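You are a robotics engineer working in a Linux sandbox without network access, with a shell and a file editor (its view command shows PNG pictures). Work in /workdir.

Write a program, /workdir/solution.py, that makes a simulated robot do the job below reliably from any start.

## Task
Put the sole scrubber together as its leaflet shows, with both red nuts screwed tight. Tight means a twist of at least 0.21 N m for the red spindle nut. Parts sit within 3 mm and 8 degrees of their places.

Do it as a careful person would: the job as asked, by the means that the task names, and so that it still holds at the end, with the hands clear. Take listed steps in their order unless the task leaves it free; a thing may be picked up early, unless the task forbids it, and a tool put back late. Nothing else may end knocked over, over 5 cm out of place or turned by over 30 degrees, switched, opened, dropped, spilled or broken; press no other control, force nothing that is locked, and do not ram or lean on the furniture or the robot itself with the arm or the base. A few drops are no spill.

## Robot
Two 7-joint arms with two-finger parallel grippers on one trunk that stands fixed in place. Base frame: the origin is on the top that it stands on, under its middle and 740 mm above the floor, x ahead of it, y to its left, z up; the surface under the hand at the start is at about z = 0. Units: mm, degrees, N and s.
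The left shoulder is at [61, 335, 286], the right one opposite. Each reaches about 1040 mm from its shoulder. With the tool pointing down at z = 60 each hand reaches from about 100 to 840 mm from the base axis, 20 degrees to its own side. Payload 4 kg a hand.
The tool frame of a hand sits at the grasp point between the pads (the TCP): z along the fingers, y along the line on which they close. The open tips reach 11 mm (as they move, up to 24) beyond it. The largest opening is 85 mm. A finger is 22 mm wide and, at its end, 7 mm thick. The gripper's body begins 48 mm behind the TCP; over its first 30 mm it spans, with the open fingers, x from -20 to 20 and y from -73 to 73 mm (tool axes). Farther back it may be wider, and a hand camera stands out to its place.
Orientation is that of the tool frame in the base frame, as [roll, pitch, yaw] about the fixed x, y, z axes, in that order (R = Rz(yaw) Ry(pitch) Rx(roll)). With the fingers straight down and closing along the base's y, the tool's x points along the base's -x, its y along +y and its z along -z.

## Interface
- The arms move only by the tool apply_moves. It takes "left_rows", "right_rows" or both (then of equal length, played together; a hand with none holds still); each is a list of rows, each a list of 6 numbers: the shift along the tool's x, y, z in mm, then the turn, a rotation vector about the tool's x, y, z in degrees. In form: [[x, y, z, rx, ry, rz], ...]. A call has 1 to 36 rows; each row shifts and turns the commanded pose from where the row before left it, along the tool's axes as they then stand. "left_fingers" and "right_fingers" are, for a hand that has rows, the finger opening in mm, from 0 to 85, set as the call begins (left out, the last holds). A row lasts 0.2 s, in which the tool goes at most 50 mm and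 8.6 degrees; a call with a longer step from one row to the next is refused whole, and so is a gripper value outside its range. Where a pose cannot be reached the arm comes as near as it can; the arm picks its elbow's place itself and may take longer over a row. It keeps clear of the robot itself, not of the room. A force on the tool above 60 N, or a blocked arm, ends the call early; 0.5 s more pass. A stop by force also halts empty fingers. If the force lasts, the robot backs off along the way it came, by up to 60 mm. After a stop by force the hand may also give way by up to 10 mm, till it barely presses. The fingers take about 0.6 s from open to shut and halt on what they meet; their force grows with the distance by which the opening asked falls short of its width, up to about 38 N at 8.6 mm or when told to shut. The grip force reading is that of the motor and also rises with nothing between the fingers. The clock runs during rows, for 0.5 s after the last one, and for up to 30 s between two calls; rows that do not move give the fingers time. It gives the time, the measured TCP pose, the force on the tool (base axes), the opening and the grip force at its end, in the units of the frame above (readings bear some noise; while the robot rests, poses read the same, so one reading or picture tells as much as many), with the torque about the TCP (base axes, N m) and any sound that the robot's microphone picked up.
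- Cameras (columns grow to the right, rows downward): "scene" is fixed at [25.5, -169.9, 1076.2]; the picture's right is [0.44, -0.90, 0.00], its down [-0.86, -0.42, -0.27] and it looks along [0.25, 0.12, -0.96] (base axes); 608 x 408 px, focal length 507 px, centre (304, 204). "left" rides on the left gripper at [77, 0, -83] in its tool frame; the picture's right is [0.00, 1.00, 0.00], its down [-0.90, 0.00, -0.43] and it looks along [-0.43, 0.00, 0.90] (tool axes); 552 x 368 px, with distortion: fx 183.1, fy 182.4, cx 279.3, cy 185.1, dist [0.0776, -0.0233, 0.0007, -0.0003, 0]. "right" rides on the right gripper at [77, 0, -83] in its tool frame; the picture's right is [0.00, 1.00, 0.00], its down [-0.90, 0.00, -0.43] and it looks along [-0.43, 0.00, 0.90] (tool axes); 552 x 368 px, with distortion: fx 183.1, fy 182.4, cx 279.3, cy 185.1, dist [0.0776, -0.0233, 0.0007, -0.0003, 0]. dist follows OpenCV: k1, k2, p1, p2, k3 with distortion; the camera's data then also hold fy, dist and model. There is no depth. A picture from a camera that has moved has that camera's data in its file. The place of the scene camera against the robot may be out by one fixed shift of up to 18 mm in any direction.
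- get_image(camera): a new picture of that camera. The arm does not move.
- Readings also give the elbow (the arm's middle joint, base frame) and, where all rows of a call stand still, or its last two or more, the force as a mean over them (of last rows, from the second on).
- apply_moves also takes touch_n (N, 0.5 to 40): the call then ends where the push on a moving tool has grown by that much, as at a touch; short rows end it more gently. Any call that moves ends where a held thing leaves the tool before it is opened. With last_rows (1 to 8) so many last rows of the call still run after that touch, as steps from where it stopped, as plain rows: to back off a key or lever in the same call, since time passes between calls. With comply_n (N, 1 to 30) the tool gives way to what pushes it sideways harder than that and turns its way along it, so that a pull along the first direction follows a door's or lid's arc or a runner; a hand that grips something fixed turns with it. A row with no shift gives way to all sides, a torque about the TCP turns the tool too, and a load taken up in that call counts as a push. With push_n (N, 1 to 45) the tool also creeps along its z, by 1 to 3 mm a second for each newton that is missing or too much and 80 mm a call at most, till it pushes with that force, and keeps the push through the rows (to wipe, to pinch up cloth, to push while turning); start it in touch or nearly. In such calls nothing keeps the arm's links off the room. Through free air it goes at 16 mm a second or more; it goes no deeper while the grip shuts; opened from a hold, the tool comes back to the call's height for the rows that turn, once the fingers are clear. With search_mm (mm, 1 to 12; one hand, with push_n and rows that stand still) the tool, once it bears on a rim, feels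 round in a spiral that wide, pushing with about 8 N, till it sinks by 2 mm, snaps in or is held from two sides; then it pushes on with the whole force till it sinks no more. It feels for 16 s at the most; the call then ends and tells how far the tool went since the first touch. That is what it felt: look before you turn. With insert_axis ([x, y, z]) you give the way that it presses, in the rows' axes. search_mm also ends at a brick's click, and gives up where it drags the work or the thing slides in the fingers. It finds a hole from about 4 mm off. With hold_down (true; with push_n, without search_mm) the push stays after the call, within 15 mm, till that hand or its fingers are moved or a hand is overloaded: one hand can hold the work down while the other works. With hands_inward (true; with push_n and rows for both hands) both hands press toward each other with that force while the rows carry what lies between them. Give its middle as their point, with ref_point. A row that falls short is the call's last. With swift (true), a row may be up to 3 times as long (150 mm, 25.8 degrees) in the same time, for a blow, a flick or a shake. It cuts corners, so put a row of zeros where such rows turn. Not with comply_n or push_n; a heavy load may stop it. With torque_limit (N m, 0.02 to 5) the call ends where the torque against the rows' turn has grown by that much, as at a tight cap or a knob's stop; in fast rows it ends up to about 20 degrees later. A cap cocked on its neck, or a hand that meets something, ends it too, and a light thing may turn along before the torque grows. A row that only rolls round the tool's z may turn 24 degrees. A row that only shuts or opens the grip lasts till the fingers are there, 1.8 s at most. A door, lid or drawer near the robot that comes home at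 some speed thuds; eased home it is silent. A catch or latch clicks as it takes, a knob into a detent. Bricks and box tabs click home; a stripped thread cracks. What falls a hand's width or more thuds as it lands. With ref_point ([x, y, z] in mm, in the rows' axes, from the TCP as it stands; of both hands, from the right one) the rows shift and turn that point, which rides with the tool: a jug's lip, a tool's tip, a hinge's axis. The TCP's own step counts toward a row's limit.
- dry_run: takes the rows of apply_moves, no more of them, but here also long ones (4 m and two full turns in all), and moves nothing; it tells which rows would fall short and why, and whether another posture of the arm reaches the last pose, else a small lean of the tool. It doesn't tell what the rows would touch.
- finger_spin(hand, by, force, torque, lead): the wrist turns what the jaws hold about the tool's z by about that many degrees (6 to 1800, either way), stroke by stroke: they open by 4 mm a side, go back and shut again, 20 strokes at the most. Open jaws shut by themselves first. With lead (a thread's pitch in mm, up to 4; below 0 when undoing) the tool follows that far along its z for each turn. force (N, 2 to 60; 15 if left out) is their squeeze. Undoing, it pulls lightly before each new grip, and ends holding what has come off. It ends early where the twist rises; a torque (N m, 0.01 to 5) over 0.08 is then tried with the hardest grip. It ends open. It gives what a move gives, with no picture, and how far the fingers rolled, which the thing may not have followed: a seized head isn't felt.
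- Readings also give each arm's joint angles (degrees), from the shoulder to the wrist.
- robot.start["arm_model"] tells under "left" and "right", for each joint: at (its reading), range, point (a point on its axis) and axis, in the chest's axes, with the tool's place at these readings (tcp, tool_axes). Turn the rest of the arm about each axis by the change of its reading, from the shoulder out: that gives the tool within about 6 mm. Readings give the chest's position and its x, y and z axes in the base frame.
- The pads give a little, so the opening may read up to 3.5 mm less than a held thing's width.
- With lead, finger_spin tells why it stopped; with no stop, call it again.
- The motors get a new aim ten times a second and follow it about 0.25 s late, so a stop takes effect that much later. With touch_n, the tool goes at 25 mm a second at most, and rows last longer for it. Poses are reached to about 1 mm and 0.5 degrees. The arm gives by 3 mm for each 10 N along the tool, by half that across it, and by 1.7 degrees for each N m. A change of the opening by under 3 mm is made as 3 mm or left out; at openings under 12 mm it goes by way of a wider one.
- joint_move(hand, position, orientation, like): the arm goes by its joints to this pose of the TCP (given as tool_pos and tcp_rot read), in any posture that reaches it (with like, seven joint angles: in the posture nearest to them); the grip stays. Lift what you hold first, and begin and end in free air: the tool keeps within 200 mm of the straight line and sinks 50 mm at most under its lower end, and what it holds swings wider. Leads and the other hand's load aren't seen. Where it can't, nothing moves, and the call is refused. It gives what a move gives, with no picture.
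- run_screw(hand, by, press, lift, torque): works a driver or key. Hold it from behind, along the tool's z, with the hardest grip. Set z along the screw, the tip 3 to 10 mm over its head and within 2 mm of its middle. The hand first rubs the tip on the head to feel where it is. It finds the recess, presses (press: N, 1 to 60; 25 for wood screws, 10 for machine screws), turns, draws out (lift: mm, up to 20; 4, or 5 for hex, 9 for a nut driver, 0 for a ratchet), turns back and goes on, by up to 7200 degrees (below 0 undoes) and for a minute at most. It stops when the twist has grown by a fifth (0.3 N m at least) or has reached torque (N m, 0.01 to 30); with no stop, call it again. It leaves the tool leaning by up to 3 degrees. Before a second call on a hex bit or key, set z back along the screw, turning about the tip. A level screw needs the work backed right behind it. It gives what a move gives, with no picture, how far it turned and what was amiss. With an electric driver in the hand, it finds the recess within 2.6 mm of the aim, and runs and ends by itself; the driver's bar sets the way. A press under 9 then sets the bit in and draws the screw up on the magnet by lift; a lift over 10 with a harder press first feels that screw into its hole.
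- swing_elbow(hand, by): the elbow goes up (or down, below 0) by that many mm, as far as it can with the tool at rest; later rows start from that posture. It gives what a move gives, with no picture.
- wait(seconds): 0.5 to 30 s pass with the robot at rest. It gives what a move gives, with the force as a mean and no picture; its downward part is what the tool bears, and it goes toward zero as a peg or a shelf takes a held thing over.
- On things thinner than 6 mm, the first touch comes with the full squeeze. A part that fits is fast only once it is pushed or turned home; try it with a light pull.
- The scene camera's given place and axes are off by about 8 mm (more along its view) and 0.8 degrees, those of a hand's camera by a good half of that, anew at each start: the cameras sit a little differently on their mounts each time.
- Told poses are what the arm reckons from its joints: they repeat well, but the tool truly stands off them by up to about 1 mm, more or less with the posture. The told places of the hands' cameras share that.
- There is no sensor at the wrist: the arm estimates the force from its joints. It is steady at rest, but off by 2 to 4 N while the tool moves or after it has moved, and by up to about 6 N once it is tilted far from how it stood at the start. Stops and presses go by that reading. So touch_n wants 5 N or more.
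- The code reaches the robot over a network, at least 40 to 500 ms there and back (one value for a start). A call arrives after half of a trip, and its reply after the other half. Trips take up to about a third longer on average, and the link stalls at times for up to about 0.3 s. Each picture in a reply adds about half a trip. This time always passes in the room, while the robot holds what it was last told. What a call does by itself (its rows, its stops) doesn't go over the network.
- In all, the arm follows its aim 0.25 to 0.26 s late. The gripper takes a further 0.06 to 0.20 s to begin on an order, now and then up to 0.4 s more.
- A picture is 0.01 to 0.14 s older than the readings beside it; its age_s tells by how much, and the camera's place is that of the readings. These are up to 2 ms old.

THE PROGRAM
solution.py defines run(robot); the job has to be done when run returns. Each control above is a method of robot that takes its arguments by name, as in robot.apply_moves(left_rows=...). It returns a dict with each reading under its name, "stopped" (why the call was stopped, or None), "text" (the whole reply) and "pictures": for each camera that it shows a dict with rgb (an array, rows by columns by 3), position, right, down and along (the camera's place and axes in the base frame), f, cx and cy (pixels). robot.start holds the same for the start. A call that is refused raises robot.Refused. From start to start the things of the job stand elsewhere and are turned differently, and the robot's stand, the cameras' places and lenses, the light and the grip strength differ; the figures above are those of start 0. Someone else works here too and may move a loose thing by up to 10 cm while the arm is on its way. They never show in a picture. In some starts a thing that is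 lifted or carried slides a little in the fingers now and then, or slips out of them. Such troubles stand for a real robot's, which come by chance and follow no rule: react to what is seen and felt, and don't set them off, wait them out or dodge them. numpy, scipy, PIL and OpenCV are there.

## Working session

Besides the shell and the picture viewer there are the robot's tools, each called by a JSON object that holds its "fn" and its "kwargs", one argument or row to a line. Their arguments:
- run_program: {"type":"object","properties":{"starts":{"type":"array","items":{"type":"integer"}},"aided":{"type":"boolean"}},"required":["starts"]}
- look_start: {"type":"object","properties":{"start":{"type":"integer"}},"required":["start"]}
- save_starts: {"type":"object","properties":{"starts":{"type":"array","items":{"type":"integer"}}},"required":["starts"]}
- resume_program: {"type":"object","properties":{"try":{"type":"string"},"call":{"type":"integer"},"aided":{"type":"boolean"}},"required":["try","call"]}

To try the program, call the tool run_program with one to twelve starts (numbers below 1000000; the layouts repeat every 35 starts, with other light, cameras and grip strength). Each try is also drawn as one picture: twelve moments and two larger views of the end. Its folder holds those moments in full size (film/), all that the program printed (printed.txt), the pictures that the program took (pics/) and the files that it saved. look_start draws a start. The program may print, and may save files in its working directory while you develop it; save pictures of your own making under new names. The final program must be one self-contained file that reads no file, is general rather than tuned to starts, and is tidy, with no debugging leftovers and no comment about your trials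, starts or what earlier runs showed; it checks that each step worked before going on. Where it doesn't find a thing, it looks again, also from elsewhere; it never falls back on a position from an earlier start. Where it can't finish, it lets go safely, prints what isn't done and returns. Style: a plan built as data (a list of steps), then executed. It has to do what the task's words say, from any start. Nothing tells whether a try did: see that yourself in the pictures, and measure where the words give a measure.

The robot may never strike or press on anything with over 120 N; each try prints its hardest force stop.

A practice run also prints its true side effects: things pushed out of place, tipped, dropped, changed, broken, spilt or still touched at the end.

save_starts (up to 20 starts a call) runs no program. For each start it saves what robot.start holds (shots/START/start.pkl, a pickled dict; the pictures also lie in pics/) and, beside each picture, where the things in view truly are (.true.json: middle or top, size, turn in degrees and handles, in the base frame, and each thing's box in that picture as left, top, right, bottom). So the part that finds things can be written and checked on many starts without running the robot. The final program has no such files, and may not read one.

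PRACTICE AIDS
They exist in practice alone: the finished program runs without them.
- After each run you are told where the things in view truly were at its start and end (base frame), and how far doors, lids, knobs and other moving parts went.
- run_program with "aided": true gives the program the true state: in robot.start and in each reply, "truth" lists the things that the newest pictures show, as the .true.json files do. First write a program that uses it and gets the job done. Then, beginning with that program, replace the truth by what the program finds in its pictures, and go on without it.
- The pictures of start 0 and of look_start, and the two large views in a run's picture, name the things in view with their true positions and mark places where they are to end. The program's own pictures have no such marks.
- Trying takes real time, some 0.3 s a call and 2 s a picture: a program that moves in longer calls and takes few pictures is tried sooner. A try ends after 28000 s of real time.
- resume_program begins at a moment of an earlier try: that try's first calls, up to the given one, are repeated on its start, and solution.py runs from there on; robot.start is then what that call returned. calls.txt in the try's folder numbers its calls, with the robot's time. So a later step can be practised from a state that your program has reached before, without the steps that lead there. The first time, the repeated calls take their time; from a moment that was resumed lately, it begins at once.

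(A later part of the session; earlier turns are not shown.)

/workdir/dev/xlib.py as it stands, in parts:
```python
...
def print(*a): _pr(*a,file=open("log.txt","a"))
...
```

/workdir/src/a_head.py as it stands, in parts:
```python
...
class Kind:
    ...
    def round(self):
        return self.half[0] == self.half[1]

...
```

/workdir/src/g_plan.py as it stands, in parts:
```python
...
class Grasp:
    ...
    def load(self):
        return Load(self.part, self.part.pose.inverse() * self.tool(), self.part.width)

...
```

```bash
cd /workdir && cat src/c_parts.py
```

```text
# ---------------------------------------------------------------- finding the parts

SHIFT, RISE, TURN = [0, 1], [2], [5]  # what a fit may change, of bench_steps
SEEN = 0.62  # how well the views have to bear out a part


def ramp(values, low, high):
    return np.clip((values - low) / (high - low), 0, 1)


def band(image, inner, outer):
    """Mean of a bench map over a ring round each cell."""
    reach = int(outer / CELL)
    radius = np.hypot(*np.mgrid[-reach:reach + 1, -reach:reach + 1]) * CELL
    kernel = ((radius >= inner) & (radius <= outer)).astype(np.float32)
    return cv2.filter2D(image, -1, kernel / kernel.sum())


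def evidence(view, xs, ys, base):
    """For each kind a map of how much the view speaks for such a part standing there, and a map of what it sees."""
    colours = view.colours()
    flange, seen = view.sample(colours, level_grid(xs, ys, base + KINDS["flange"].height))
    light = tint(flange, "light")
    face = band(light, 10.5, 17) + 1e-3
    blemish = np.sqrt(np.abs(band(light * light, 10.5, 17) / face ** 2 - 1))
    blemish += band(np.abs(tint(flange, "blue")) + np.abs(tint(flange, "green")), 0, 17)
    maps = {"flange": ramp(1 - band(light, 0, 4.5) / face - 2 * blemish, 0.1, 0.35) * ramp(face, 0.4, 0.6)}

    red = ramp(tint(flange, "red"), 0.2, 0.35)
    maps["nut"] = ramp(band(red, 5, 12) - 1.5 * band(red, 20, 28), 0.45, 0.7)

    ring = view.sample(colours, level_grid(xs, ys, base + RING.height))[0]
    light, orange = tint(ring, "light"), ramp(tint(ring, "orange"), 0.15, 0.3)
    hub = ramp(band(orange, 9.5, 13) - band(orange, 18, 25), 0.5, 0.7)
    hub *= ramp(1 - band(light, 0, 4.5) / (band(light, 9.5, 13) + 0.05), 0.2, 0.4)
    blue, bright = ramp(band(tint(ring, "blue"), 18, 25), 0.25, 0.4), ramp(band(light, 18, 25), 0.35, 0.55)
    maps["blue ring"] = hub * blue
    maps["white ring"] = hub * (1 - blue) * bright
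    maps["black ring"] = hub * (1 - blue) * (1 - bright)

    yellow = ramp(tint(colours, "yellow"), 0.25, 0.38)
    smooth = cv2.blur(colours, (3, 3))
    brown = ramp(tint(smooth, "orange"), 0.12, 0.25) * (1 - yellow)
    bristles = brown * ramp(tint(smooth, "light"), 0.45, 0.3)
    for name, layers in (("guard", ((yellow, 5), (yellow, 30), (yellow, 52))), ("brush", ((brown, 8), (bristles, 26)))):
        maps[name] = np.min([view.sample(image, level_grid(xs, ys, base + z))[0] for image, z in layers], 0)
    return maps, band(seen.astype(np.float32), 0, 14) > 0.9


def spot_parts(views, xs, ys, base=0.0):
    """All that looks like a part standing at this height in the area, best first: (name, rough pose)."""
    votes, count = dict.fromkeys(KINDS, 0), 0
    for view in views:
        maps, seen = evidence(view, xs, ys, base)
        count = count + seen
        for name, kind in KINDS.items():
            votes[name] = votes[name] + seen * (cv2.dilate(maps[name], np.ones((3, 3))) if kind.round else maps[name])
    found = []
    for name, kind in KINDS.items():
        share = (votes[name] / np.maximum(count, min(len(views), 4))).astype(np.float32)
        best, yaws = ((cv2.GaussianBlur(share, (0, 0), 1.0), np.zeros_like(share)) if kind.round else
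                      match_oblong(share, CELL, kind.half[0], kind.width / 2 + 1))
        while best.max() > 0.25:
            row, column = np.unravel_index(best.argmax(), best.shape)
            found.append((best.max(), name, Pose.flat(xs[row], ys[column], base, yaws[row, column])))
            best[np.hypot(xs[:, None] - xs[row], ys - ys[column]) < 1.4 * kind.half[0]] = 0
    return [(name, pose) for _, name, pose in sorted(found, key=lambda entry: -entry[0])]


def outline(name):
    """A part's level edges: points and outward normals, their heights on the side toward the camera and
    on the far side (None where there is no edge to go by), the tint that shows them and its outward change."""
    kind = KINDS[name]
    top, hole = kind.height, rectangle(HOLE_HALF, HOLE_HALF, 0, 2.2, 2)
    if name == "flange":
        return [(hole, top, top, "light", 1)]
    if name == "nut":
        return [(circle(3.7, 0, 12), top, top, "warm", 1), (circle(14.6, 0), 5.0, top, "red", -1)]
    if name == "guard":
        return [(rectangle(45, 9, 0, 3, 3), 0.7, 14.3, "yellow", -1), (rectangle(45, 2.5, 0, 2, 6), None, top - 1, "yellow", -1)]
    if name == "brush":
        points, normals = rectangle(42.5, 22.5, 0, 7, 4)
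        sides = normals[:, 1] != 0
        return [(rectangle(45, 25, 0, 7, 3), 1.5, None, "warm", -1), ((points[sides], normals[sides]), None, top - 2, "orange", -1)]
    return [(hole, top, top, "warm", 1), (circle(HUB_R, 0), top, top, "warm", -1)]


def part_edges(view, name, pose, reach):
    """The part's edges in a view: model points, pixels found, search directions, and which are distinct."""
    eye, pieces = pose.inverse()(view.camera.p), []
    for (points, normals), near, far, channel, sign in outline(name):
        heights = np.where(((eye - points) * normals).sum(1) > 0, np.float64(near), np.float64(far))
        keep = np.isfinite(heights)
        points, normals = (points + np.outer(heights, UP))[keep], normals[keep]
        if keep.any():
            found, across, steep = find_edges(view, view.channel(channel), pose(points), normals @ pose.R.T, reach, sign)
            pieces.append((points, found, across, steep > 0.05))
    return [np.concatenate(column) for column in zip(*pieces)]


def fit_part(views, name, pose, freedoms, reaches=(4.0, 2.0, 1.5)):
    """Fit a part's pose to its edges; the freedoms are the steps, in its own axes, that it may take.

    Returns the pose and the share of its edges that are where that pose puts them.
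    """
    for reach in reaches:
        sights = [part_edges(view, name, pose, reach) for view in views]

        def misfit(amounts):
            moved = pose.nudged(amounts @ freedoms)
            return np.concatenate([np.where(distinct, ((view.project(moved(points)) - found) * across).sum(1), 9)
                                   for view, (points, found, across, distinct) in zip(views, sights)] + [0.02 * amounts])

        fit = least_squares(misfit, np.zeros(len(freedoms)), loss="soft_l1", f_scale=0.3, max_nfev=20)
        pose = pose.nudged(fit.x @ freedoms)
    return pose, np.mean(np.abs(fit.fun[:-len(freedoms)]) < 1.0)


def fit_by_hole(views, name, pose, freedoms):
    """Like fit_part for a part with a square hole, whose turn comes from the fourfold pattern of light round it."""
    spokes = circle(1, 0, 48)[1]
    rim = np.multiply.outer([1.05, 1.17, 1.3], spokes) * HOLE_HALF + UP * KINDS[name].height

    def squared(pose):
        light = sum(view.sample(view.channel("light"), pose(rim))[0].sum(0) for view in views)
        return pose * Pose.flat(0, 0, 0, np.angle(light @ (spokes[:, 0] + 1j * spokes[:, 1]) ** 4, deg=True) / 4)

    for reaches in ((4.0, 2.0), (1.5,)):
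        pose = squared(pose)
        pose, support = fit_part(views, name, pose, bench_steps(pose)[freedoms], reaches)
    return squared(pose), support


def bench_steps(pose):
    """Shifts along and turns about the bench's x, y and z, as steps in the pose's own axes."""
    return np.kron(np.eye(2), pose.R)


class Silhouettes:
    """The patches of a part's colour in some views, to which its shape can be fitted however it lies."""
    FAN = circle(1, 0, 24)[1][:, :2].T

    def __init__(self, views, name):
        self.views, self.name, self.kind = views, name, KINDS[name]
        self.masks, self.patches = [self.colouring(view.colours()) for view in views], []
        for mask in self.masks:
            fine = (cv2.resize(mask, None, fx=3, fy=3) > 0).astype(np.uint8)
            contours = cv2.findContours(fine, cv2.RETR_EXTERNAL, cv2.CHAIN_APPROX_SIMPLE)[0]
            self.patches.append([(cv2.convexHull(contour).astype(np.float32) - 1) / 3
                                 for contour in contours if cv2.contourArea(contour) > 100])

    def colouring(self, colours):
        """Positive where the picture has the part's colour; of a ring, only the hub counts."""
        if self.name == "brush":
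            smooth = cv2.GaussianBlur(colours, (0, 0), 0.8)
            return np.minimum(tint(smooth, "orange") - 0.13, 0.38 - cv2.dilate(tint(smooth, "yellow"), np.ones((3, 3))))
        quality, least = {"guard": ("yellow", 0.28), "nut": ("red", 0.2)}.get(self.name, ("orange", 0.2))
        return tint(colours, quality) - least

    def shape(self, view, pose):
        """Points that span the part's colour as this view sees it."""
        if self.kind is RING:
            return pose(circle(HUB_R, RING.height * (pose.inverse()(view.camera.p)[2] > RING.height / 2), 24)[0])
        rounding = 0.0 if self.kind.round else 1.5
        return pose(self.kind.hull - rounding * np.sign(self.kind.hull - self.kind.middle))

    def compare(self, view, patches, pose):
        """How far the patches at this pose reach in each direction, which of these the view shows, and their overlap."""
        points = self.shape(view, pose)
        pixels = view.project(points)
        expected, area = cv2.convexHull(pixels.astype(np.float32)), cv2.contourArea
        shown = view.shows(points)[(pixels @ self.FAN).argmax(0)]
        own = [patch for patch in patches if cv2.intersectConvexConvex(expected, patch)[0] > 0.4 * min(area(patch), area(expected))]
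        if not own:
            return np.zeros(len(shown)), shown & False, 0.0
        found = cv2.convexHull(np.concatenate(own))
        common = cv2.intersectConvexConvex(expected, found)[0]
        return (found[:, 0] @ self.FAN).max(0), shown, common / (area(expected) + area(found) - common)

    def fit(self, pose, freedoms):
        """The pose that fits best near this one, and how well it overlaps the patches."""
        for loss in ("soft_l1", "cauchy"):
            sights = [self.compare(view, patches, pose) for view, patches in zip(self.views, self.patches)]
            steps = bench_steps(pose)[freedoms]

            def misfit(amounts):
                moved = pose.nudged(amounts @ steps)
                return np.concatenate([(reach - (view.project(self.shape(view, moved)) @ self.FAN).max(0))[shown]
                                       for view, (reach, shown, _) in zip(self.views, sights)] + [0.01 * amounts])

            pose = pose.nudged(least_squares(misfit, np.zeros(len(steps)), loss=loss, f_scale=0.7, max_nfev=20).x @ steps)
        return pose, np.median([self.compare(view, patches, pose)[2] for view, patches in zip(self.views, self.patches)])

    def wood_match(self, pose):
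        """How much lighter a brush in this pose looks where its wood is than where its bristles are."""
        face = rectangle(25, 10, 0, 0, 10)[0]
        pieces = [rectangle(45, 25, 6, 8, 10), rectangle(42, 22, 24, 8, 10), (face, 0 * face - UP), (face + UP * 30, 0 * face + UP)]
        points, normals = map(np.concatenate, zip(*pieces))
        total = 0
        for view in self.views:
            facing = np.maximum((unit(pose.inverse()(view.camera.p) - points) * normals).sum(1) - 0.3, 0)
            total += (view.sample(view.channel("light"), pose(points)[None])[0][0] - 0.3) @ (facing * np.sign(12 - points[:, 2]))
        return total

    def spot(self, xs, ys, solids):
        """Places off the solids at which the views agree on the part's colour, best first."""
        grid = np.array([level_grid(xs, ys, z) for z in np.arange(5, 130, 10)])
        votes = count = 0
        for view, mask in zip(self.views, self.masks):
            colour, seen = view.sample(mask, np.concatenate(grid))
            votes, count = votes + (seen & (colour > 0)), count + seen
        share = (votes / np.maximum(count, 3)).reshape(grid.shape[:3]) ** 2
        for solid in solids:
            share[share > 0] *= solid.distance(grid[share > 0]) > 3
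        share, places = ndimage.gaussian_filter(share, (0.5, 2, 2)), []
        while share.max() > 0.05 and len(places) < 4:
            places.append(grid[np.unravel_index(share.argmax(), share.shape)])
            share[np.linalg.norm(grid - places[-1], axis=-1) < 50] = 0
        return places

    def fit_anyhow(self, place):
        """The best fit for a part with its middle near this place and any side down: on the bench, or else on something."""
        kind, fits = self.kind, []
        for side, yaw in product((("z", 0), *kind.falls), range(0, 360, 45)):
            axes = turn("z", yaw) @ turn(*side)
            raised = Pose(place - axes @ kind.middle, axes)
            pose, overlap = self.fit(raised, SHIFT + RISE + TURN)
            fits += [self.fit(pose.shifted(UP * -pose(kind.hull)[:, 2].min()), SHIFT + TURN), (pose, overlap - 0.1)]
        pose, overlap = max(fits, key=lambda fit: fit[1])
        if self.name == "brush":
            pose = max(pose, pose * Pose(2 * kind.middle, turn("x", 180)), key=self.wood_match)
        return pose, overlap


def measure(views, name, pose):
    """Pose of a part that lies about so, and how well the views bear it out (0 to 1)."""
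    kind = KINDS[name]
    if kind.period == 90 and pose.upright:
        return fit_by_hole(views, name, pose, SHIFT)
    freedoms = SHIFT if kind.round and pose.upright else SHIFT + TURN
    pose, overlap = Silhouettes(views, name).fit(pose, freedoms)
    if pose.upright:
        pose = fit_part(views, name, pose, bench_steps(pose)[freedoms], (4.0, 2.0, 1.5)[name != "brush":])[0]
    return pose, overlap


def showing(views, place):
    """The four nearest views that show a place."""
    rim = place + circle(12, 0, 6)[0]
    return sorted((view for view in views if view.shows(rim).all()), key=lambda view: np.linalg.norm(view.camera.p - place))[:4]


def sight(views, name, pose):
    """Measure a part near this pose in the nearest views that show it; None if they don't bear it out."""
    kind = KINDS[name]
    views = showing(views, pose(kind.middle))
    for chosen in [views] * (len(views) > 1) + [[view] for view in views]:
        found, support = measure(chosen, name, pose)
        if support > SEEN and np.linalg.norm(found.p - pose.p) < 0.8 * kind.half[0]:
            return found
    return None


def on_seat(views, name, seat):
    """Whether the views show a part of this name on this seat."""
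    kind = KINDS[name]
    if kind.period != 90:
        pose, support = measure(views, name, seat)
        return support > 0.5 and np.abs(seat.step_to(pose)).max() < 6
    circles = seat([circle(radius, kind.height)[0] for radius in (11.5, kind.half[0] - 4)])
    hub, rim = np.median(np.concatenate([view.sample(view.colours(), circles)[0] for view in views], 1), 1)
    if tint(hub, "orange") < 0.1:
        return name == "flange" and tint(hub, "light") > 0.5
    return name == ("blue ring" if tint(rim, "blue") > 0.35 else "white ring" if tint(rim, "light") > 0.5 else "black ring")


def lies_flush(views, name, seat):
    """Whether the views show a part of this name all the way down on this seat."""
    pose, overlap = Silhouettes(views, name).fit(seat, RISE)
    return overlap > 0.5 and pose.p[2] < seat.p[2] + 4


def spot_lost(views, name, xs, ys, solids):
    """The pose of a part of this name that lies in the area in any way, off the known solids; or None."""
    kind = KINDS[name]

    def fits():
        for base in (0.0, 12.0, 24.0, DECK_Z + 4) if kind.period == 90 else ():
            for found, rough in spot_parts(views, xs, ys, base):
                if found == name and showing(views, rough.p)[1:]:
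                    yield fit_by_hole(showing(views, rough.p), name, rough, SHIFT + RISE * (base > 0))
        for place in Silhouettes(views, name).spot(xs[::2], ys[::2], solids) if kind.falls else ():
            if showing(views, place)[1:]:
                yield Silhouettes(showing(views, place), name).fit_anyhow(place)

    return next((pose for pose, support in fits()
                 if support > SEEN and min(solid.distance(pose(kind.middle)) for solid in solids) > -3), None)
```

```bash
cd /workdir && cat dev/calls.py && python dev/calls.py 031_start8 376 413 guard | cut -c1-220
```

```text
import sys,pickle,numpy as np
np.set_printoptions(precision=1,suppress=True,linewidth=220)
d=sys.argv[1]; a=int(sys.argv[2]); b=int(sys.argv[3]); want=sys.argv[4:] 
last={}
def near(r,h):
    if h+'_tool_pos' in r: last[h]=np.array(r[h+'_tool_pos'])
    c=[t for t in r.get('truth',[]) if any(w in t['name'] for w in want)]
    c=sorted(c,key=lambda t:np.linalg.norm(t['centre']-last.get(h,np.zeros(3))))[:1]
    return [(t['centre'],t['yaw'],t['tilt']) for t in c]
f=open(f'/workdir/runs/{d}/rec.pkl','rb'); n=0
while True:
    try: name,kw,r=pickle.load(f)
    except EOFError: break
    if a<=n<=b:
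        h=kw.get('hand') or kw.get('camera') or ('left' if 'left_rows' in kw else 'right')
        if isinstance(r,str): print(n,name,h,'REFUSED',np.array(kw.get('position',[])),np.array(kw.get('like',[])))
        elif name=='dry_run': print(n,'dry_run',r['text'][:150])
        elif name=='get_image':
            print(n,'image',h,near(r,h))
        else:
            rows=kw.get(h+'_rows'); ex={k:v for k,v in kw.items() if not k.endswith('_rows') and k not in('hand','position','orientation','like')}
            print(n,f"t={r['clock']}",name[:5],h[0],len(rows) if rows else '',ex or '','p',np.array(r[h+'_tool_pos']),'r',np.array(r[h+'_tcp_rot']).round(),'w',r[h+'_width'],'g',r[h+'_grasp_force'],'F',np.array(r[h+'_force']),
                  ('q '+str(np.array(r[h+'_joint angles']).round())+(' goal '+str(np.array(kw['like']).round()) if r['stopped'] else '')) if name=='joint_move' else '',(r['stopped'] or '')[:70],near(r,h) or '')
    n+=1
376 t=905.2 apply r 1 {'right_fingers': 0.0} p [ 307.2 -432.2   65.3] r [180.   0. -97.] w 4.0 g 27.3 F [ 0.8 -0.5  0.5]   [([307.0, -432.0, 31.0], -7.0, 0)]
377 t=906.4 apply r 1 {'touch_n': 20} p [ 306.8 -431.9   75.1] r [180.   0. -97.] w 4.0 g 27.0 F [ 0.5  0.4 -2.5]   [([306.0, -432.0, 41.0], -7.0, 0)]
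378 t=908.2 apply r 1 {'touch_n': 20} p [ 307.5 -431.6  100.8] r [180.   0. -97.] w 4.0 g 27.0 F [ 0.6  0.5 -2.3]   [([307.0, -432.0, 66.0], -7.0, 0)]
379 t=913.5 apply r 4 {'touch_n': 20} p [ 307.1 -432.3  215.4] r [180.   0. -97.] w 4.0 g 27.2 F [ 0.1  0.6 -2.4]   [([306.0, -432.0, 181.0], -7.0, 0)]
380 t=915.3 joint r   p [ 302.5 -432.7  285.8] r [180.   0. -97.] w 4.0 g 27.0 F [ 0.5 -0.1 -2. ] q [-21.  -4.   2. 115.   0.  70. -74.]  [([302.0, -432.0, 251.0], -7.0, 0)]
381 t=917.8 joint r   p [ 405.5 -269.9  275.6] r [-180.    0.  -48.] w 4.0 g 27.2 F [ 0.1 -1.5 -0.7] q [ 11.   8.   2. 104.  -0.  68. -58.]  [([405.0, -270.0, 241.0], 42.0, 0)]
382 t=920.3 joint r   p [378.8 -34.2 245.2] r [-180.    0.   -0.] w 4.0 g 27.3 F [ 0.9 -1.8 -1.1] q [ 42.  20.  -1.  93.   0.  66. -43.]  [([379.0, -34.0, 208.0], 90.0, 0)]
383 dry_run every row is in reach
384 t=925.9 apply r 4 {'touch_n': 12} p [379.3 -34.5 134.9] r [-180.    0.   -0.] w 4.0 g 27.5 F [0.5 0.1 0.3]   [([379.0, -35.0, 93.0], 90.0, 0)]
385 t=928.5 apply r 23 {'touch_n': 5} p [379.4 -34.8 129.7] r [-180.    0.   -0.] w 4.0 g 27.6 F [ 1.  -0.5  1.2]  stopped in row 9 (right hand): the force on the tool changed by as muc [([379.0, -35.0, 88.0], 90.0, 0)]
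386 t=929.6 apply r 1 {'touch_n': 15} p [378.3 -34.4 132.9] r [-180.    0.   -0.] w 4.0 g 27.6 F [ 1.3 -0.2 -2.2]   [([378.0, -35.0, 91.0], 90.0, 0)]
387 t=932.8 apply r 21 {'touch_n': 5} p [378.5 -34.4 122.9] r [-180.    0.   -0.] w 4.0 g 27.5 F [1.1 0.1 1.1]  stopped in row 12 (right hand): the force on the tool changed by as mu [([378.0, -35.0, 81.0], 90.0, 0)]
388 t=933.9 apply r 1 {'touch_n': 15} p [379.3 -35.  125.7] r [-180.    0.   -0.] w 4.0 g 27.3 F [-1.9  0.6 -2. ]   [([379.0, -35.0, 84.0], 90.0, 0)]
389 t=935.9 apply r 14 {'touch_n': 5} p [379.2 -34.5 123.1] r [-180.    0.   -0.] w 4.0 g 26.7 F [-1.9 -0.5 -0.4]  stopped in row 6 (right hand): the force on the tool changed by as muc [([379.0, -35.0, 81.0], 90.0, 0)]
390 t=936.9 apply r 1 {'touch_n': 15} p [379.5 -35.5 126.4] r [-180.    0.   -0.] w 4.0 g 27.8 F [-0.1  0.  -2.2]   [([379.0, -36.0, 85.0], 90.0, 0)]
391 t=939.0 apply r 14 {'touch_n': 5} p [379.2 -35.4 123.1] r [-180.    0.   -0.] w 4.0 g 26.8 F [1.6 0.3 0. ]  stopped in row 7 (right hand): the force on the tool changed by as muc [([379.0, -36.0, 81.0], 90.0, 0)]
392 t=940.0 apply r 1 {'touch_n': 15} p [379.3 -34.1 126.2] r [-180.    0.   -0.] w 4.0 g 27.1 F [ 0.7 -0.3 -1.3]   [([379.0, -34.0, 84.0], 90.0, 0)]
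393 t=942.1 apply r 14 {'touch_n': 5} p [379.2 -34.  123.1] r [-180.    0.   -0.] w 4.0 g 26.9 F [ 0.3 -0.3  1.2]  stopped in row 6 (right hand): the force on the tool changed by as muc [([379.0, -34.0, 81.0], 90.0, 0)]
394 t=943.1 apply r 1 {'touch_n': 15} p [377.6 -35.  126.3] r [-180.    0.   -0.] w 4.0 g 27.3 F [ 2.6  0.  -1.7]   [([377.0, -35.0, 84.0], 90.0, 0)]
395 t=945.2 apply r 14 {'touch_n': 5} p [377.5 -34.8 122.9] r [-180.    0.   -0.] w 4.0 g 27.3 F [ 1.7 -0.5  1. ]  stopped in row 6 (right hand): the force on the tool changed by as muc [([377.0, -35.0, 81.0], 90.0, 0)]
396 t=946.2 apply r 1 {'touch_n': 15} p [379.6 -35.2 125.7] r [180.   1.  -0.] w 4.0 g 27.0 F [-1.1 -0.2 -1.4]   [([379.0, -35.0, 84.0], 90.0, 1)]
397 t=948.0 apply r 14 {'touch_n': 5} p [379.9 -34.6 123.3] r [-180.    1.   -0.] w 4.0 g 27.1 F [-2.9 -0.2  0.5]  stopped in row 5 (right hand): the force on the tool changed by as muc [([379.0, -35.0, 82.0], 90.0, 1)]
398 t=949.0 apply r 1 {'touch_n': 15} p [379.3 -35.3 126.4] r [-180.    0.   -0.] w 4.0 g 26.9 F [ 1.   0.9 -1.7]   [([379.0, -36.0, 85.0], 90.0, 0)]
399 t=951.2 apply r 15 {'touch_n': 5} p [377.9 -35.4 123.1] r [-180.    0.   -0.] w 4.0 g 27.2 F [-0.3  0.1  1. ]  stopped in row 7 (right hand): the force on the tool changed by as muc [([378.0, -36.0, 81.0], 90.0, 0)]
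400 t=952.2 apply r 1 {'touch_n': 15} p [379.4 -35.6 125.8] r [-180.    0.   -0.] w 4.0 g 27.0 F [-1.3  0.5 -1.6]   [([379.0, -36.0, 84.0], 90.0, 0)]
401 t=954.0 apply r 14 {'touch_n': 5} p [379.4 -35.4 123.2] r [-180.    0.   -0.] w 4.0 g 27.3 F [-1.   0.  -0.3]  stopped in row 5 (right hand): the force on the tool changed by as muc [([379.0, -36.0, 81.0], 90.0, 0)]
402 t=955.0 apply r 1 {'touch_n': 15} p [379.7 -33.9 125.7] r [180.   1.  -0.] w 4.0 g 26.9 F [-2.1 -1.7 -2.6]   [([379.0, -34.0, 84.0], 90.0, 1)]
403 t=957.0 apply r 14 {'touch_n': 5} p [379.6 -33.8 123. ] r [180.   0.  -0.] w 4.0 g 27.1 F [-0.1 -0.8 -0.4]  stopped in row 6 (right hand): the force on the tool changed by as muc [([379.0, -34.0, 81.0], 90.0, 0)]
404 t=958.0 apply r 1 {'touch_n': 15} p [378.7 -34.  126.2] r [180.   0.  -0.] w 4.0 g 26.8 F [ 1.2 -0.2 -2.1]   [([378.0, -34.0, 84.0], 90.0, 0)]
405 t=959.9 apply r 14 {'touch_n': 5} p [378.4 -33.9 122.9] r [180.   0.  -0.] w 4.0 g 27.7 F [ 0.3 -0.9 -0.4]  stopped in row 5 (right hand): the force on the tool changed by as muc [([378.0, -34.0, 81.0], 90.0, 0)]
406 t=960.9 apply r 1 {'touch_n': 15} p [379.2 -34.7 126. ] r [180.   0.   1.] w 4.0 g 27.7 F [-0.5  1.  -1.6]   [([379.0, -35.0, 84.0], 91.0, 0)]
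407 t=962.9 apply r 14 {'touch_n': 5} p [379.  -34.8 123.1] r [180.   0.   1.] w 4.0 g 27.1 F [-0.5  1.1  0.4]  stopped in row 6 (right hand): the force on the tool changed by as muc [([379.0, -35.0, 81.0], 91.0, 0)]
408 t=963.9 apply r 1 {'touch_n': 15} p [379.  -34.8 125.8] r [180.   0.  -1.] w 4.0 g 27.1 F [ 0.6  1.  -1.7]   [([379.0, -35.0, 84.0], 89.0, 0)]
409 t=965.9 apply r 14 {'touch_n': 5} p [379.  -34.7 122.9] r [180.   0.  -1.] w 4.0 g 27.2 F [-0.1  0.1 -0.1]  stopped in row 6 (right hand): the force on the tool changed by as muc [([379.0, -35.0, 81.0], 89.0, 0)]
410 t=966.9 apply r 1 {'touch_n': 15} p [377.2 -34.3 126.2] r [-180.   -0.   -0.] w 4.0 g 27.2 F [ 3.1 -0.9 -2.5]   [([377.0, -35.0, 84.0], 90.0, 0)]
411 t=968.9 apply r 14 {'touch_n': 5} p [377.2 -34.6 123.2] r [-180.   -0.   -0.] w 4.0 g 27.1 F [ 3.3 -0.7 -0.2]  stopped in row 6 (right hand): the force on the tool changed by as muc [([377.0, -35.0, 81.0], 90.0, 0)]
412 t=970.0 apply r 1 {'touch_n': 15} p [379.7 -34.9 125.2] r [180.   1.   0.] w 4.0 g 27.3 F [-3.2 -0.1 -1.2]   [([379.0, -35.0, 84.0], 90.0, 1)]
413 t=972.0 apply r 14 {'touch_n': 5} p [379.5 -34.8 123. ] r [180.   1.   0.] w 4.0 g 27.5 F [-2.   0.5  0.8]  stopped in row 6 (right hand): the force on the tool changed by as muc [([379.0, -35.0, 81.0], 90.0, 0)]
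```

```bash
cd /workdir && cat dev/ds.py && cat dev/rec.py && cat dev/hooks.py
```

```text
import pickle,glob,time,sys,os
for f in sorted(glob.glob('/workdir/src/[a-h]_*.py')): exec(compile(open(f).read(),f,'exec'))
np.set_printoptions(precision=2,suppress=True,linewidth=200)
def dbg(*a): print(*a)
def toolpose(r,h): return Pose(np.array(r[h+'_tool_pos'],float),Rotation.from_euler('xyz',r[h+'_tcp_rot'],degrees=True).as_matrix())
def records(d):
    f=open(d+'/rec.pkl','rb')
    while True:
        try: n,kw,r=pickle.load(f)
        except EOFError: return
        if isinstance(r,dict):
            for P in r['pictures'].values(): P['rgb']=cv2.imdecode(P['rgb'],1)
        yield n,kw,r
def load(s,cal=True):
    d=sorted(glob.glob(f'/workdir/runs/01[23]_start{s}'))[-1]; views=[]; T={}
    for n,kw,r in records(d):
        if n=='start': st=r; eyes={h:Eye(r['pictures'][h],toolpose(r,h)) for h in HANDS}
        if not isinstance(r,dict): continue
        if 'left_tool_pos' in r: last=r
        if n=='get_image':
            h=kw['camera']; v=View(eyes[h],r['pictures'][h]['rgb'],toolpose(last,h)); v.hand=h; v.tag='sur' if sum(x.hand==h for x in views)<8 else 'cal'; views.append(v)
        for t in r.get('truth',[]): T[(t['name'],tuple(t['centre']))]=t
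    for h in eyes: eyes[h].balance([v for v in views if v.hand==h and v.tag=='sur'])
    H=None
    if cal:
        fn=f'/workdir/dev/cal{s}.pkl'
        if not os.path.exists(fn):
            H0=spot_housing(views[:8]); out={}
            for h in HANDS:
                H,e=calibrate([v for v in views if v.hand==h and v.tag=='cal'],H0); out[h]=(H.p,H.R,eyes[h].mount.p,eyes[h].mount.R)
            pickle.dump(out,open(fn,'wb'))
        out=pickle.load(open(fn,'rb'))
        for h in HANDS: eyes[h].mount=Pose(*out[h][2:]); H=Pose(*out[h][:2])
    return st,eyes,views,list(T.values()),H

def kindof(n):
    for k,v in {'black brush':'black ring','blue brush':'blue ring','white brush':'white ring','flange':'flange','nut':'nut','guard':'guard','sole brush':'brush'}.items():
        if k in n: return v

def truepose(t):
    k=kindof(t['name']); return Pose.flat(*t['centre'][:2],t['foot_top_z'][0],t['yaw']+(0 if KINDS[k].round else 90))

class _Up(pickle.Unpickler):
    def persistent_load(s,i): return None if i=='REC' else globals()[i[4:]]
def loadjob(run,n=None):
    fs=sorted(int(f[:-4]) for f in os.listdir(f'/workdir/runs/{run}/jobs')); n=fs[1] if n is None else max(f for f in fs if f<=n)
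    return _Up(open(f'/workdir/runs/{run}/jobs/{n}.pkl','rb')).load()[0]
def shots(run,job=None):
    """All pictures of a run as Views with .n .hand .width .grip .truth"""
    job=job or loadjob(run); eyes={h.name:h.eye for h in job.hands}; out=[]
    for i,(n,kw,r) in enumerate(records('/workdir/runs/'+run)):
        if not isinstance(r,dict): continue
        if 'left_tool_pos' in r: last=r
        if n=='get_image':
            h=kw['camera']; v=View(eyes[h],r['pictures'][h]['rgb'],toolpose(last,h)); v.n=i; v.hand=h; v.width=last[h+'_width']; v.grip=last[h+'_grasp_force']
            v.truth=[t for t in r.get('truth',[]) if kindof(t['name'])]; out.append(v)
    return job,out
def loadviews(fn):
    out=[]
    for e,d in pickle.load(open(fn,'rb')):
        eye=Eye.__new__(Eye); eye.__dict__=e; eye.mount=Pose(**e['mount']) if isinstance(e['mount'],dict) else e['mount']
        v=View(eye,d['rgb'],Pose(**d['tool'])); v.__dict__.update({k:x for k,x in d.items() if k not in('tool',)}); out.append(v)
    return out


# ---- dev recorder
import pickle as _pk, time as _tm, builtins as _bi, traceback as _tb
_LOG=open('log.txt','a',buffering=1)
def dbg(*a): _bi.print(*a,file=_LOG)
np.set_printoptions(precision=2,suppress=True,linewidth=220)
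class _Rec:
    def __init__(s,robot):
        s._r=robot; s.Refused=robot.Refused; s.start=robot.start; s.f=open('rec.pkl','wb'); s.n=0; s.truth=[]; s.clock=0; s.step=-1; s._dump('start',{},robot.start)
    def _dump(s,name,kw,r):
        if isinstance(r,dict):
            r=dict(r); r['pictures']={c:dict(P,rgb=cv2.imencode('.png',P['rgb'])[1]) for c,P in r.get('pictures',{}).items()}
            for c in ('left','right','scene'): r.pop(c,None)
            if r.get('truth'): s.truth=r['truth']
            s.clock=r.get('clock',s.clock)
        _pk.dump((name,kw,r),s.f); s.f.flush()
    def __getattr__(s,name):
        def call(**kw):
            s.n+=1
            try: r=getattr(s._r,name)(**kw)
            except s.Refused as e:
                dbg(f'#{s.n} REFUSED',name,e); s._dump(name,kw,str(e)); raise
            s._dump(name,kw,r)
            extra=[l for l in r['text'].split('\n') if any(k in l for k in ('sound','leant','heard','thud','crack','microphone'))]
            if (r.get('stopped') and 'as much as was asked' not in r['stopped'] and 'torque grew' not in r['stopped']) or extra: dbg(f'#{s.n} t={s.clock} {name} STOP',r.get('stopped'),extra)
            return r
        return call
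_run=run
def _resume():
    """resume.json: list of saved job files; the one whose tool poses match robot.start is used."""
    for f in _js.load(open('/workdir/dev/resume.json')):
        job,step=_Up(open('/workdir/runs/'+f,'rb')).load()
        if all(np.linalg.norm(h.tool.p-REC.start[h.name+'_tool_pos'])<1.0 for h in job.hands): return job,step
def run(robot):
    global REC, Job, PLAN
    REC=_Rec(robot)
    try:
        if robot.start['clock']<1: return _run(REC)
        job,step=_resume(); REC.step=step-1; dbg('resumed at step',step)
        for s in ([('survey',)]+PLAN)[step:step+_js.load(open('/workdir/dev/resume_steps.json'))]:
            t=job.attempt(*s)
            if t: dbg('STOPPED',t); break
    except Exception:
        dbg(_tb.format_exc()); raise


# ---- dev hooks
import pickle as _pk, os as _os, sys as _sys, json as _js, io as _io
def _kindof(n):
    for k,v in {'black brush':'black ring','blue brush':'blue ring','white brush':'white ring','flange':'flange','nut':'nut','guard':'guard','sole brush':'brush'}.items():
        if k in n: return v
def _near(name,p):
    c=[t for t in REC.truth if _kindof(t['name'])==name]
    if not c: return None
    t=min(c,key=lambda t:np.linalg.norm(np.array(t['centre'])-p)); return t['centre'],t['yaw'],t['tilt']
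def _wrapm(cls,name,pre=None,post=None):
    f=getattr(cls,name); static=isinstance(cls.__dict__[name],staticmethod)
    def g(*a,**k):
        if pre: pre(*a,**k)
        try: r=f(*a,**k)
        except Setback as e:
            if not getattr(e,'told',0): e.told=1; dbg(f'!! #{REC.n} t={REC.clock} SETBACK in {name}:',e)
            raise
        if post: post(r,*a,**k)
        return r
    setattr(cls,name,staticmethod(g) if static else g)
def _wrapf(name,post):
    f=globals()[name]
    def g(*a,**k):
        r=f(*a,**k); post(r,*a,**k); return r
    globals()[name]=g
class _Pk(_pk.Pickler):
    def persistent_id(s,o):
        if o is REC: return 'REC'
        if isinstance(o,type) and globals().get(o.__name__) is o and o.__module__==Job.__module__: return 'cls:'+o.__name__
class _Up(_pk.Unpickler):
    def persistent_load(s,i): return REC if i=='REC' else globals()[i[4:]]
def _save(job):
    _os.makedirs('jobs',exist_ok=True)
    with open(f'jobs/{REC.n}.pkl','wb') as f: _Pk(f).dump((job,REC.step))
_wrapm(Job,'attempt',lambda j,*a:setattr(REC,'step',REC.step+1))
_wrapm(Job,'mount',lambda j,n,s:dbg(f'== #{REC.n} t={REC.clock} mount',n,s))
_wrapm(Job,'tighten',lambda j,n,s:dbg(f'== #{REC.n} t={REC.clock} tighten',n,s))
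_wrapm(Job,'recover',_save); _wrapm(Job,'travel')
_wrapm(Job,'search',lambda j,p:(setattr(REC,'last',p.lost_at),dbg(f'#{REC.n} search',p.name,p.lost_at)),lambda r,j,p:dbg(f'#{REC.n}  found',p.pose and (p.pose(p.kind.middle),p.pose.R[2],p.pose.R[:,0]),'truth',p.pose and _near(p.name,p.pose.p)))
_wrapm(Job,'look_round',lambda j,p:dbg(f'#{REC.n} look_round',p))
_wrapf('on_seat',lambda r,v,n,s:r or dbg(f'!! #{REC.n} NOT ON SEAT',n,len(v)))
_wrapm(Job,'set_down',lambda j,h:dbg(f'#{REC.n} set_down'))
_wrapm(Job,'survey',None,lambda r,j:dbg('survey',{h:(P.p,round(P.yaw,2)) for h,P in j.bench.housing.items()},'missing',[p.name for p in j.bench.parts if not p.pose],'solids',len(j.bench.others)))
_wrapm(Job,'update',None,lambda r,j,v,*a:(r and len(v)<20) and dbg('update changed',[(p.name,p.pose and p.pose.p[:2].round()) for p in j.bench.parts if not p.mounted]))
_wrapm(Job,'pick',lambda j,g:dbg(f'pick {g.hand.name} {g.part.pose.p.round()} yaw {g.yaw%360:.0f} lean {g.lean} gap {room(g.hand.arm,descent(g.tool()),hand_balls(g.part.width+SPARE),j.bench.solids(g.hand,g.part)):.1f}'))
_wrapm(Job,'take',None,lambda r,g:dbg(f'  held #{REC.n}',g.part.pose.p[:2],round(g.part.pose.yaw,1),'w',g.hand.width,'in tool',g.hand.load.hold.inverse().p,'truth',_near(g.part.name,g.part.pose.p)))
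_wrapf('way_out',lambda r,a,t,*x:np.hypot(*(r[0].p-t.p)[:2])>1 and dbg('  slant',r[0].p-t.p))
_wrapm(Job,'insert',lambda h,seat:(setattr(REC,'n0',REC.n),setattr(REC,'seat',seat)),
       lambda r,h,seat:dbg('  in: calls',REC.n-REC.n0,'foot %.1f'%REC.foot,'seat',seat.p,round(seat.yaw),'truth',_near(REC.name,seat.p)))
_wrapm(Hand,'let_go',lambda h:(setattr(REC,'foot',h.foot),setattr(REC,'name',h.load.part.name)))
_wrapm(Bench,'route',None,lambda r,b,h,g:len(r)>1 and dbg('  route',len(r)))
def _ny(h): return [(t['centre'][2],t['yaw']) for t in REC.truth if 'nut' in t['name'] and np.hypot(*(h.tool.p-t['centre'])[:2])<9]
_wrapm(Hand,'stroke',None,lambda r,h,t,a,*x:dbg('  stroke',a,r,'z',h.tool.p[2],'q3',h.joints[2],_ny(h)))
_wrapf('lies_flush',lambda r,v,n,s:dbg('  flush' if r else '!! NOT FLUSH',len(v),'%.1f %.2f'%(lambda f:(f[0].p[2],f[1]))(Silhouettes(v,n).fit(s,RISE))))
_wrapf('on_seat',lambda r,v,n,s:n=='nut' and dbg('  set on','%.1f %.2f'%(lambda f:(f[0].p[2],f[1]))(Silhouettes(v,n).fit(s.shifted(UP*-7),RISE))))
```

```bash
cd /workdir && grep -n "in: calls\|SETBACK in insert" runs/031_start*/log.txt | awk '{ if ($0 ~ /SETBACK/ || $4+0 > 7) print }' | cut -c1-200
```

```text
runs/031_start12/log.txt:75:  in: calls 9 foot 135.4 seat [ 428.51 -100.24  135.  ] 120 truth ([428.0, -100.0, 142.0], -13.0, 0)
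runs/031_start13/log.txt:13:  in: calls 19 foot 55.0 seat [428.12  29.99  50.  ] -180 truth ([429.0, 29.0, 66.0], 90.0, 0)
runs/031_start13/log.txt:57:!! #354 t=735.2 SETBACK in insert: the part does not go into its seat
runs/031_start46/log.txt:16:  in: calls 31 foot 54.9 seat [428.13 -20.81  50.  ] 0 truth ([427.0, -21.0, 66.0], -90.0, 0)
runs/031_start46/log.txt:20:  in: calls 15 foot 75.4 seat [ 427.66 -100.8    65.  ] -90 truth ([428.0, -100.0, 74.0], -179.0, 0)
runs/031_start46/log.txt:51:  in: calls 15 foot 118.8 seat [428.61  59.19 119.  ] 90 truth ([428.0, 60.0, 124.0], -89.0, 0)
runs/031_start46/log.txt:60:  in: calls 19 foot 50.1 seat [428.93 114.19  50.  ] 0 truth ([428.0, 115.0, 81.0], -90.0, 0)
runs/031_start6/log.txt:62:!! #321 t=786.9 SETBACK in insert: the part does not go into its seat
runs/031_start6/log.txt:114:!! #560 t=1335.7 SETBACK in insert: the part does not go into its seat
runs/031_start6/log.txt:129:!! #658 t=1533.7 SETBACK in insert: the part does not go into its seat
runs/031_start8/log.txt:70:  in: calls 17 foot 50.0 seat [ 378.66 -304.88   50.  ] 180 truth ([378.0, -305.0, 81.0], 90.0, 0)
runs/031_start8/log.txt:75:!! #413 t=972.0 SETBACK in insert: the part does not go into its seat
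runs/031_start8/log.txt:80:!! #467 t=1078.1 SETBACK in insert: the part does not go into its seat
```

```bash
cd /workdir && cat > dev/pecks.py <<'EOF'
import sys,pickle,numpy as np,re,glob
np.set_printoptions(precision=1,suppress=True,linewidth=220)
# for every guard/brush insertion: list of landings (tool z, true centre z) 
for d in sys.argv[1:]:
    recs=[]
    f=open(d+'/rec.pkl','rb')
    while True:
        try: name,kw,r=pickle.load(f)
        except EOFError: break
        if isinstance(r,dict): r.pop('pictures',None)
        recs.append((name,kw,r))
    cur=[];off=None
    for n,(name,kw,r) in enumerate(recs):
        if name!='apply_moves' or isinstance(r,str): continue
        h='left' if 'left_rows' in kw else 'right'; p=np.array(r[h+'_tool_pos'])
        c=[t for t in r.get('truth',[]) if 'guard' in t['name'] or 'sole brush' in t['name']]
        c=sorted(c,key=lambda t:np.linalg.norm(t['centre']-p))[:1]
        if kw.get(h+'_fingers')==0 and c: off=p[2]-c[0]['centre'][2]
        if kw.get('touch_n')==5 and c:
            cur.append((n,p,c[0],np.array(r[h+'_force'])))
        elif kw.get('touch_n')!=15 and cur:
            n0,p0,t0,_=cur[0]
            print(d[5:],n0,h[0],t0['name'][-6:],'slip %.0f'%(p0[2]-t0['centre'][2]-off),'true z',[int(t['centre'][2]) for _,_,t,_ in cur],'tilt',[t['tilt'] for _,_,t,_ in cur][:3], 'dz',np.array([p[2]-p0[2] for _,p,_,_ in cur]).round().astype(int).tolist())
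            cur=[]
EOF
python dev/pecks.py runs/031_start*
```

```text
031_start0 122 r  brush slip 0 true z [66] tilt [0] dz [0]
031_start0 327 l  guard slip -0 true z [81] tilt [0] dz [0]
031_start0 350 r  guard slip 0 true z [87, 81] tilt [0, 0] dz [0, -6]
031_start12 141 r  brush slip 0 true z [66] tilt [0] dz [0]
031_start12 349 l  guard slip -0 true z [88, 81] tilt [0, 0] dz [0, -7]
031_start12 370 l  guard slip 0 true z [81] tilt [0] dz [0]
031_start13 121 r  brush slip 5 true z [72, 71, 67, 67, 67, 67, 67, 66, 66] tilt [1, 2, 2] dz [0, -1, -4, -6, -6, -6, -5, -6, -6]
031_start13 326 r  guard slip 7 true z [81, 81, 81, 81, 81, 82, 81, 81, 81, 81, 81, 81, 81, 82, 81] tilt [0, 1, 0] dz [0, 0, 0, 0, 0, 0, 0, 0, 0, 0, 0, 0, 0, 1, 0]
031_start13 380 r  guard slip -0 true z [88, 88, 81] tilt [0, 0, 0] dz [0, 0, -7]
031_start13 406 l  guard slip 0 true z [88, 81] tilt [0, 0] dz [0, -7]
031_start15 139 l  brush slip -0 true z [66] tilt [0] dz [0]
031_start15 335 r  guard slip 0 true z [81] tilt [0] dz [0]
031_start15 355 r  guard slip -0 true z [88, 88, 81] tilt [0, 1, 0] dz [0, 0, -7]
031_start16 120 l  brush slip -0 true z [66] tilt [0] dz [0]
031_start16 343 r  guard slip 0 true z [81] tilt [0] dz [0]
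031_start16 367 l  guard slip 0 true z [81] tilt [0] dz [0]
031_start19 123 r  brush slip 0 true z [66] tilt [0] dz [0]
031_start19 310 r  guard slip 0 true z [81] tilt [0] dz [0]
031_start19 331 r  guard slip -0 true z [88, 81] tilt [0, 0] dz [0, -7]
031_start38 121 l  brush slip 0 true z [66] tilt [0] dz [0]
031_start38 354 l  guard slip 0 true z [81] tilt [0] dz [0]
031_start38 377 r  guard slip -0 true z [81] tilt [0] dz [0]
031_start46 122 r  brush slip 5 true z [73, 73, 66, 66, 66, 67, 66, 66, 66, 66, 66, 66, 66, 67, 66] tilt [0, 0, 0] dz [0, 0, -7, -7, -7, -7, -7, -7, -7, -7, -7, -7, -7, -7, -8]
031_start46 373 r  guard slip 0 true z [81] tilt [0] dz [0]
031_start46 392 r  guard slip 0 true z [88, 88, 88, 88, 88, 88, 88, 88, 81] tilt [0, 0, 0] dz [0, 0, 0, 0, 0, 0, 0, 0, -7]
031_start48 159 r  brush slip 0 true z [66] tilt [0] dz [0]
031_start48 423 r  guard slip -0 true z [81] tilt [0] dz [0]
031_start48 445 l  guard slip 0 true z [87, 81] tilt [0, 0] dz [0, -6]
031_start6 293 l  brush slip 4 true z [71, 71, 71, 71, 70, 70, 70, 70, 70, 70, 70, 70, 70, 69, 70] tilt [2, 3, 2] dz [0, 0, 0, 0, -1, -2, -1, -1, -1, -1, -2, -1, -1, -2, -1]
031_start6 351 l  brush slip 0 true z [66] tilt [0] dz [0]
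031_start6 606 r  guard slip 0 true z [81] tilt [0] dz [0]
031_start6 630 l  guard slip 7 true z [81, 81, 81, 81, 81, 81, 82, 81, 81, 82, 81, 81, 81, 81, 82] tilt [0, 0, 0] dz [0, 0, 0, 0, 0, 0, 1, 0, 0, 1, 0, 0, 0, 0, 0]
031_start6 684 l  guard slip 5 true z [88, 81] tilt [0, 0] dz [0, -7]
031_start8 120 l  brush slip -0 true z [66] tilt [0] dz [0]
031_start8 350 r  guard slip -0 true z [88, 88, 88, 88, 88, 88, 88, 81] tilt [0, 0, 0] dz [0, 0, 0, 0, 0, 0, 0, -7]
031_start8 385 r  guard slip 7 true z [88, 81, 81, 81, 81, 81, 82, 81, 81, 81, 81, 81, 81, 81, 81] tilt [0, 0, 0] dz [0, -7, -7, -7, -7, -7, -6, -7, -6, -7, -7, -7, -7, -6, -7]
031_start8 439 r  guard slip 7 true z [81, 81, 81, 81, 81, 81, 81, 81, 81, 81, 81, 81, 81, 81, 82] tilt [0, 0, 0] dz [0, 0, 0, 0, 0, 0, 0, 0, 0, 0, 0, 0, 0, 0, 0]
031_start8 493 r  guard slip 0 true z [81] tilt [0] dz [0]
031_start9 117 l  brush slip 0 true z [66] tilt [0] dz [0]
031_start9 365 r  guard slip 0 true z [81] tilt [0] dz [0]
031_start9 389 l  guard slip 0 true z [81] tilt [0] dz [0]
```

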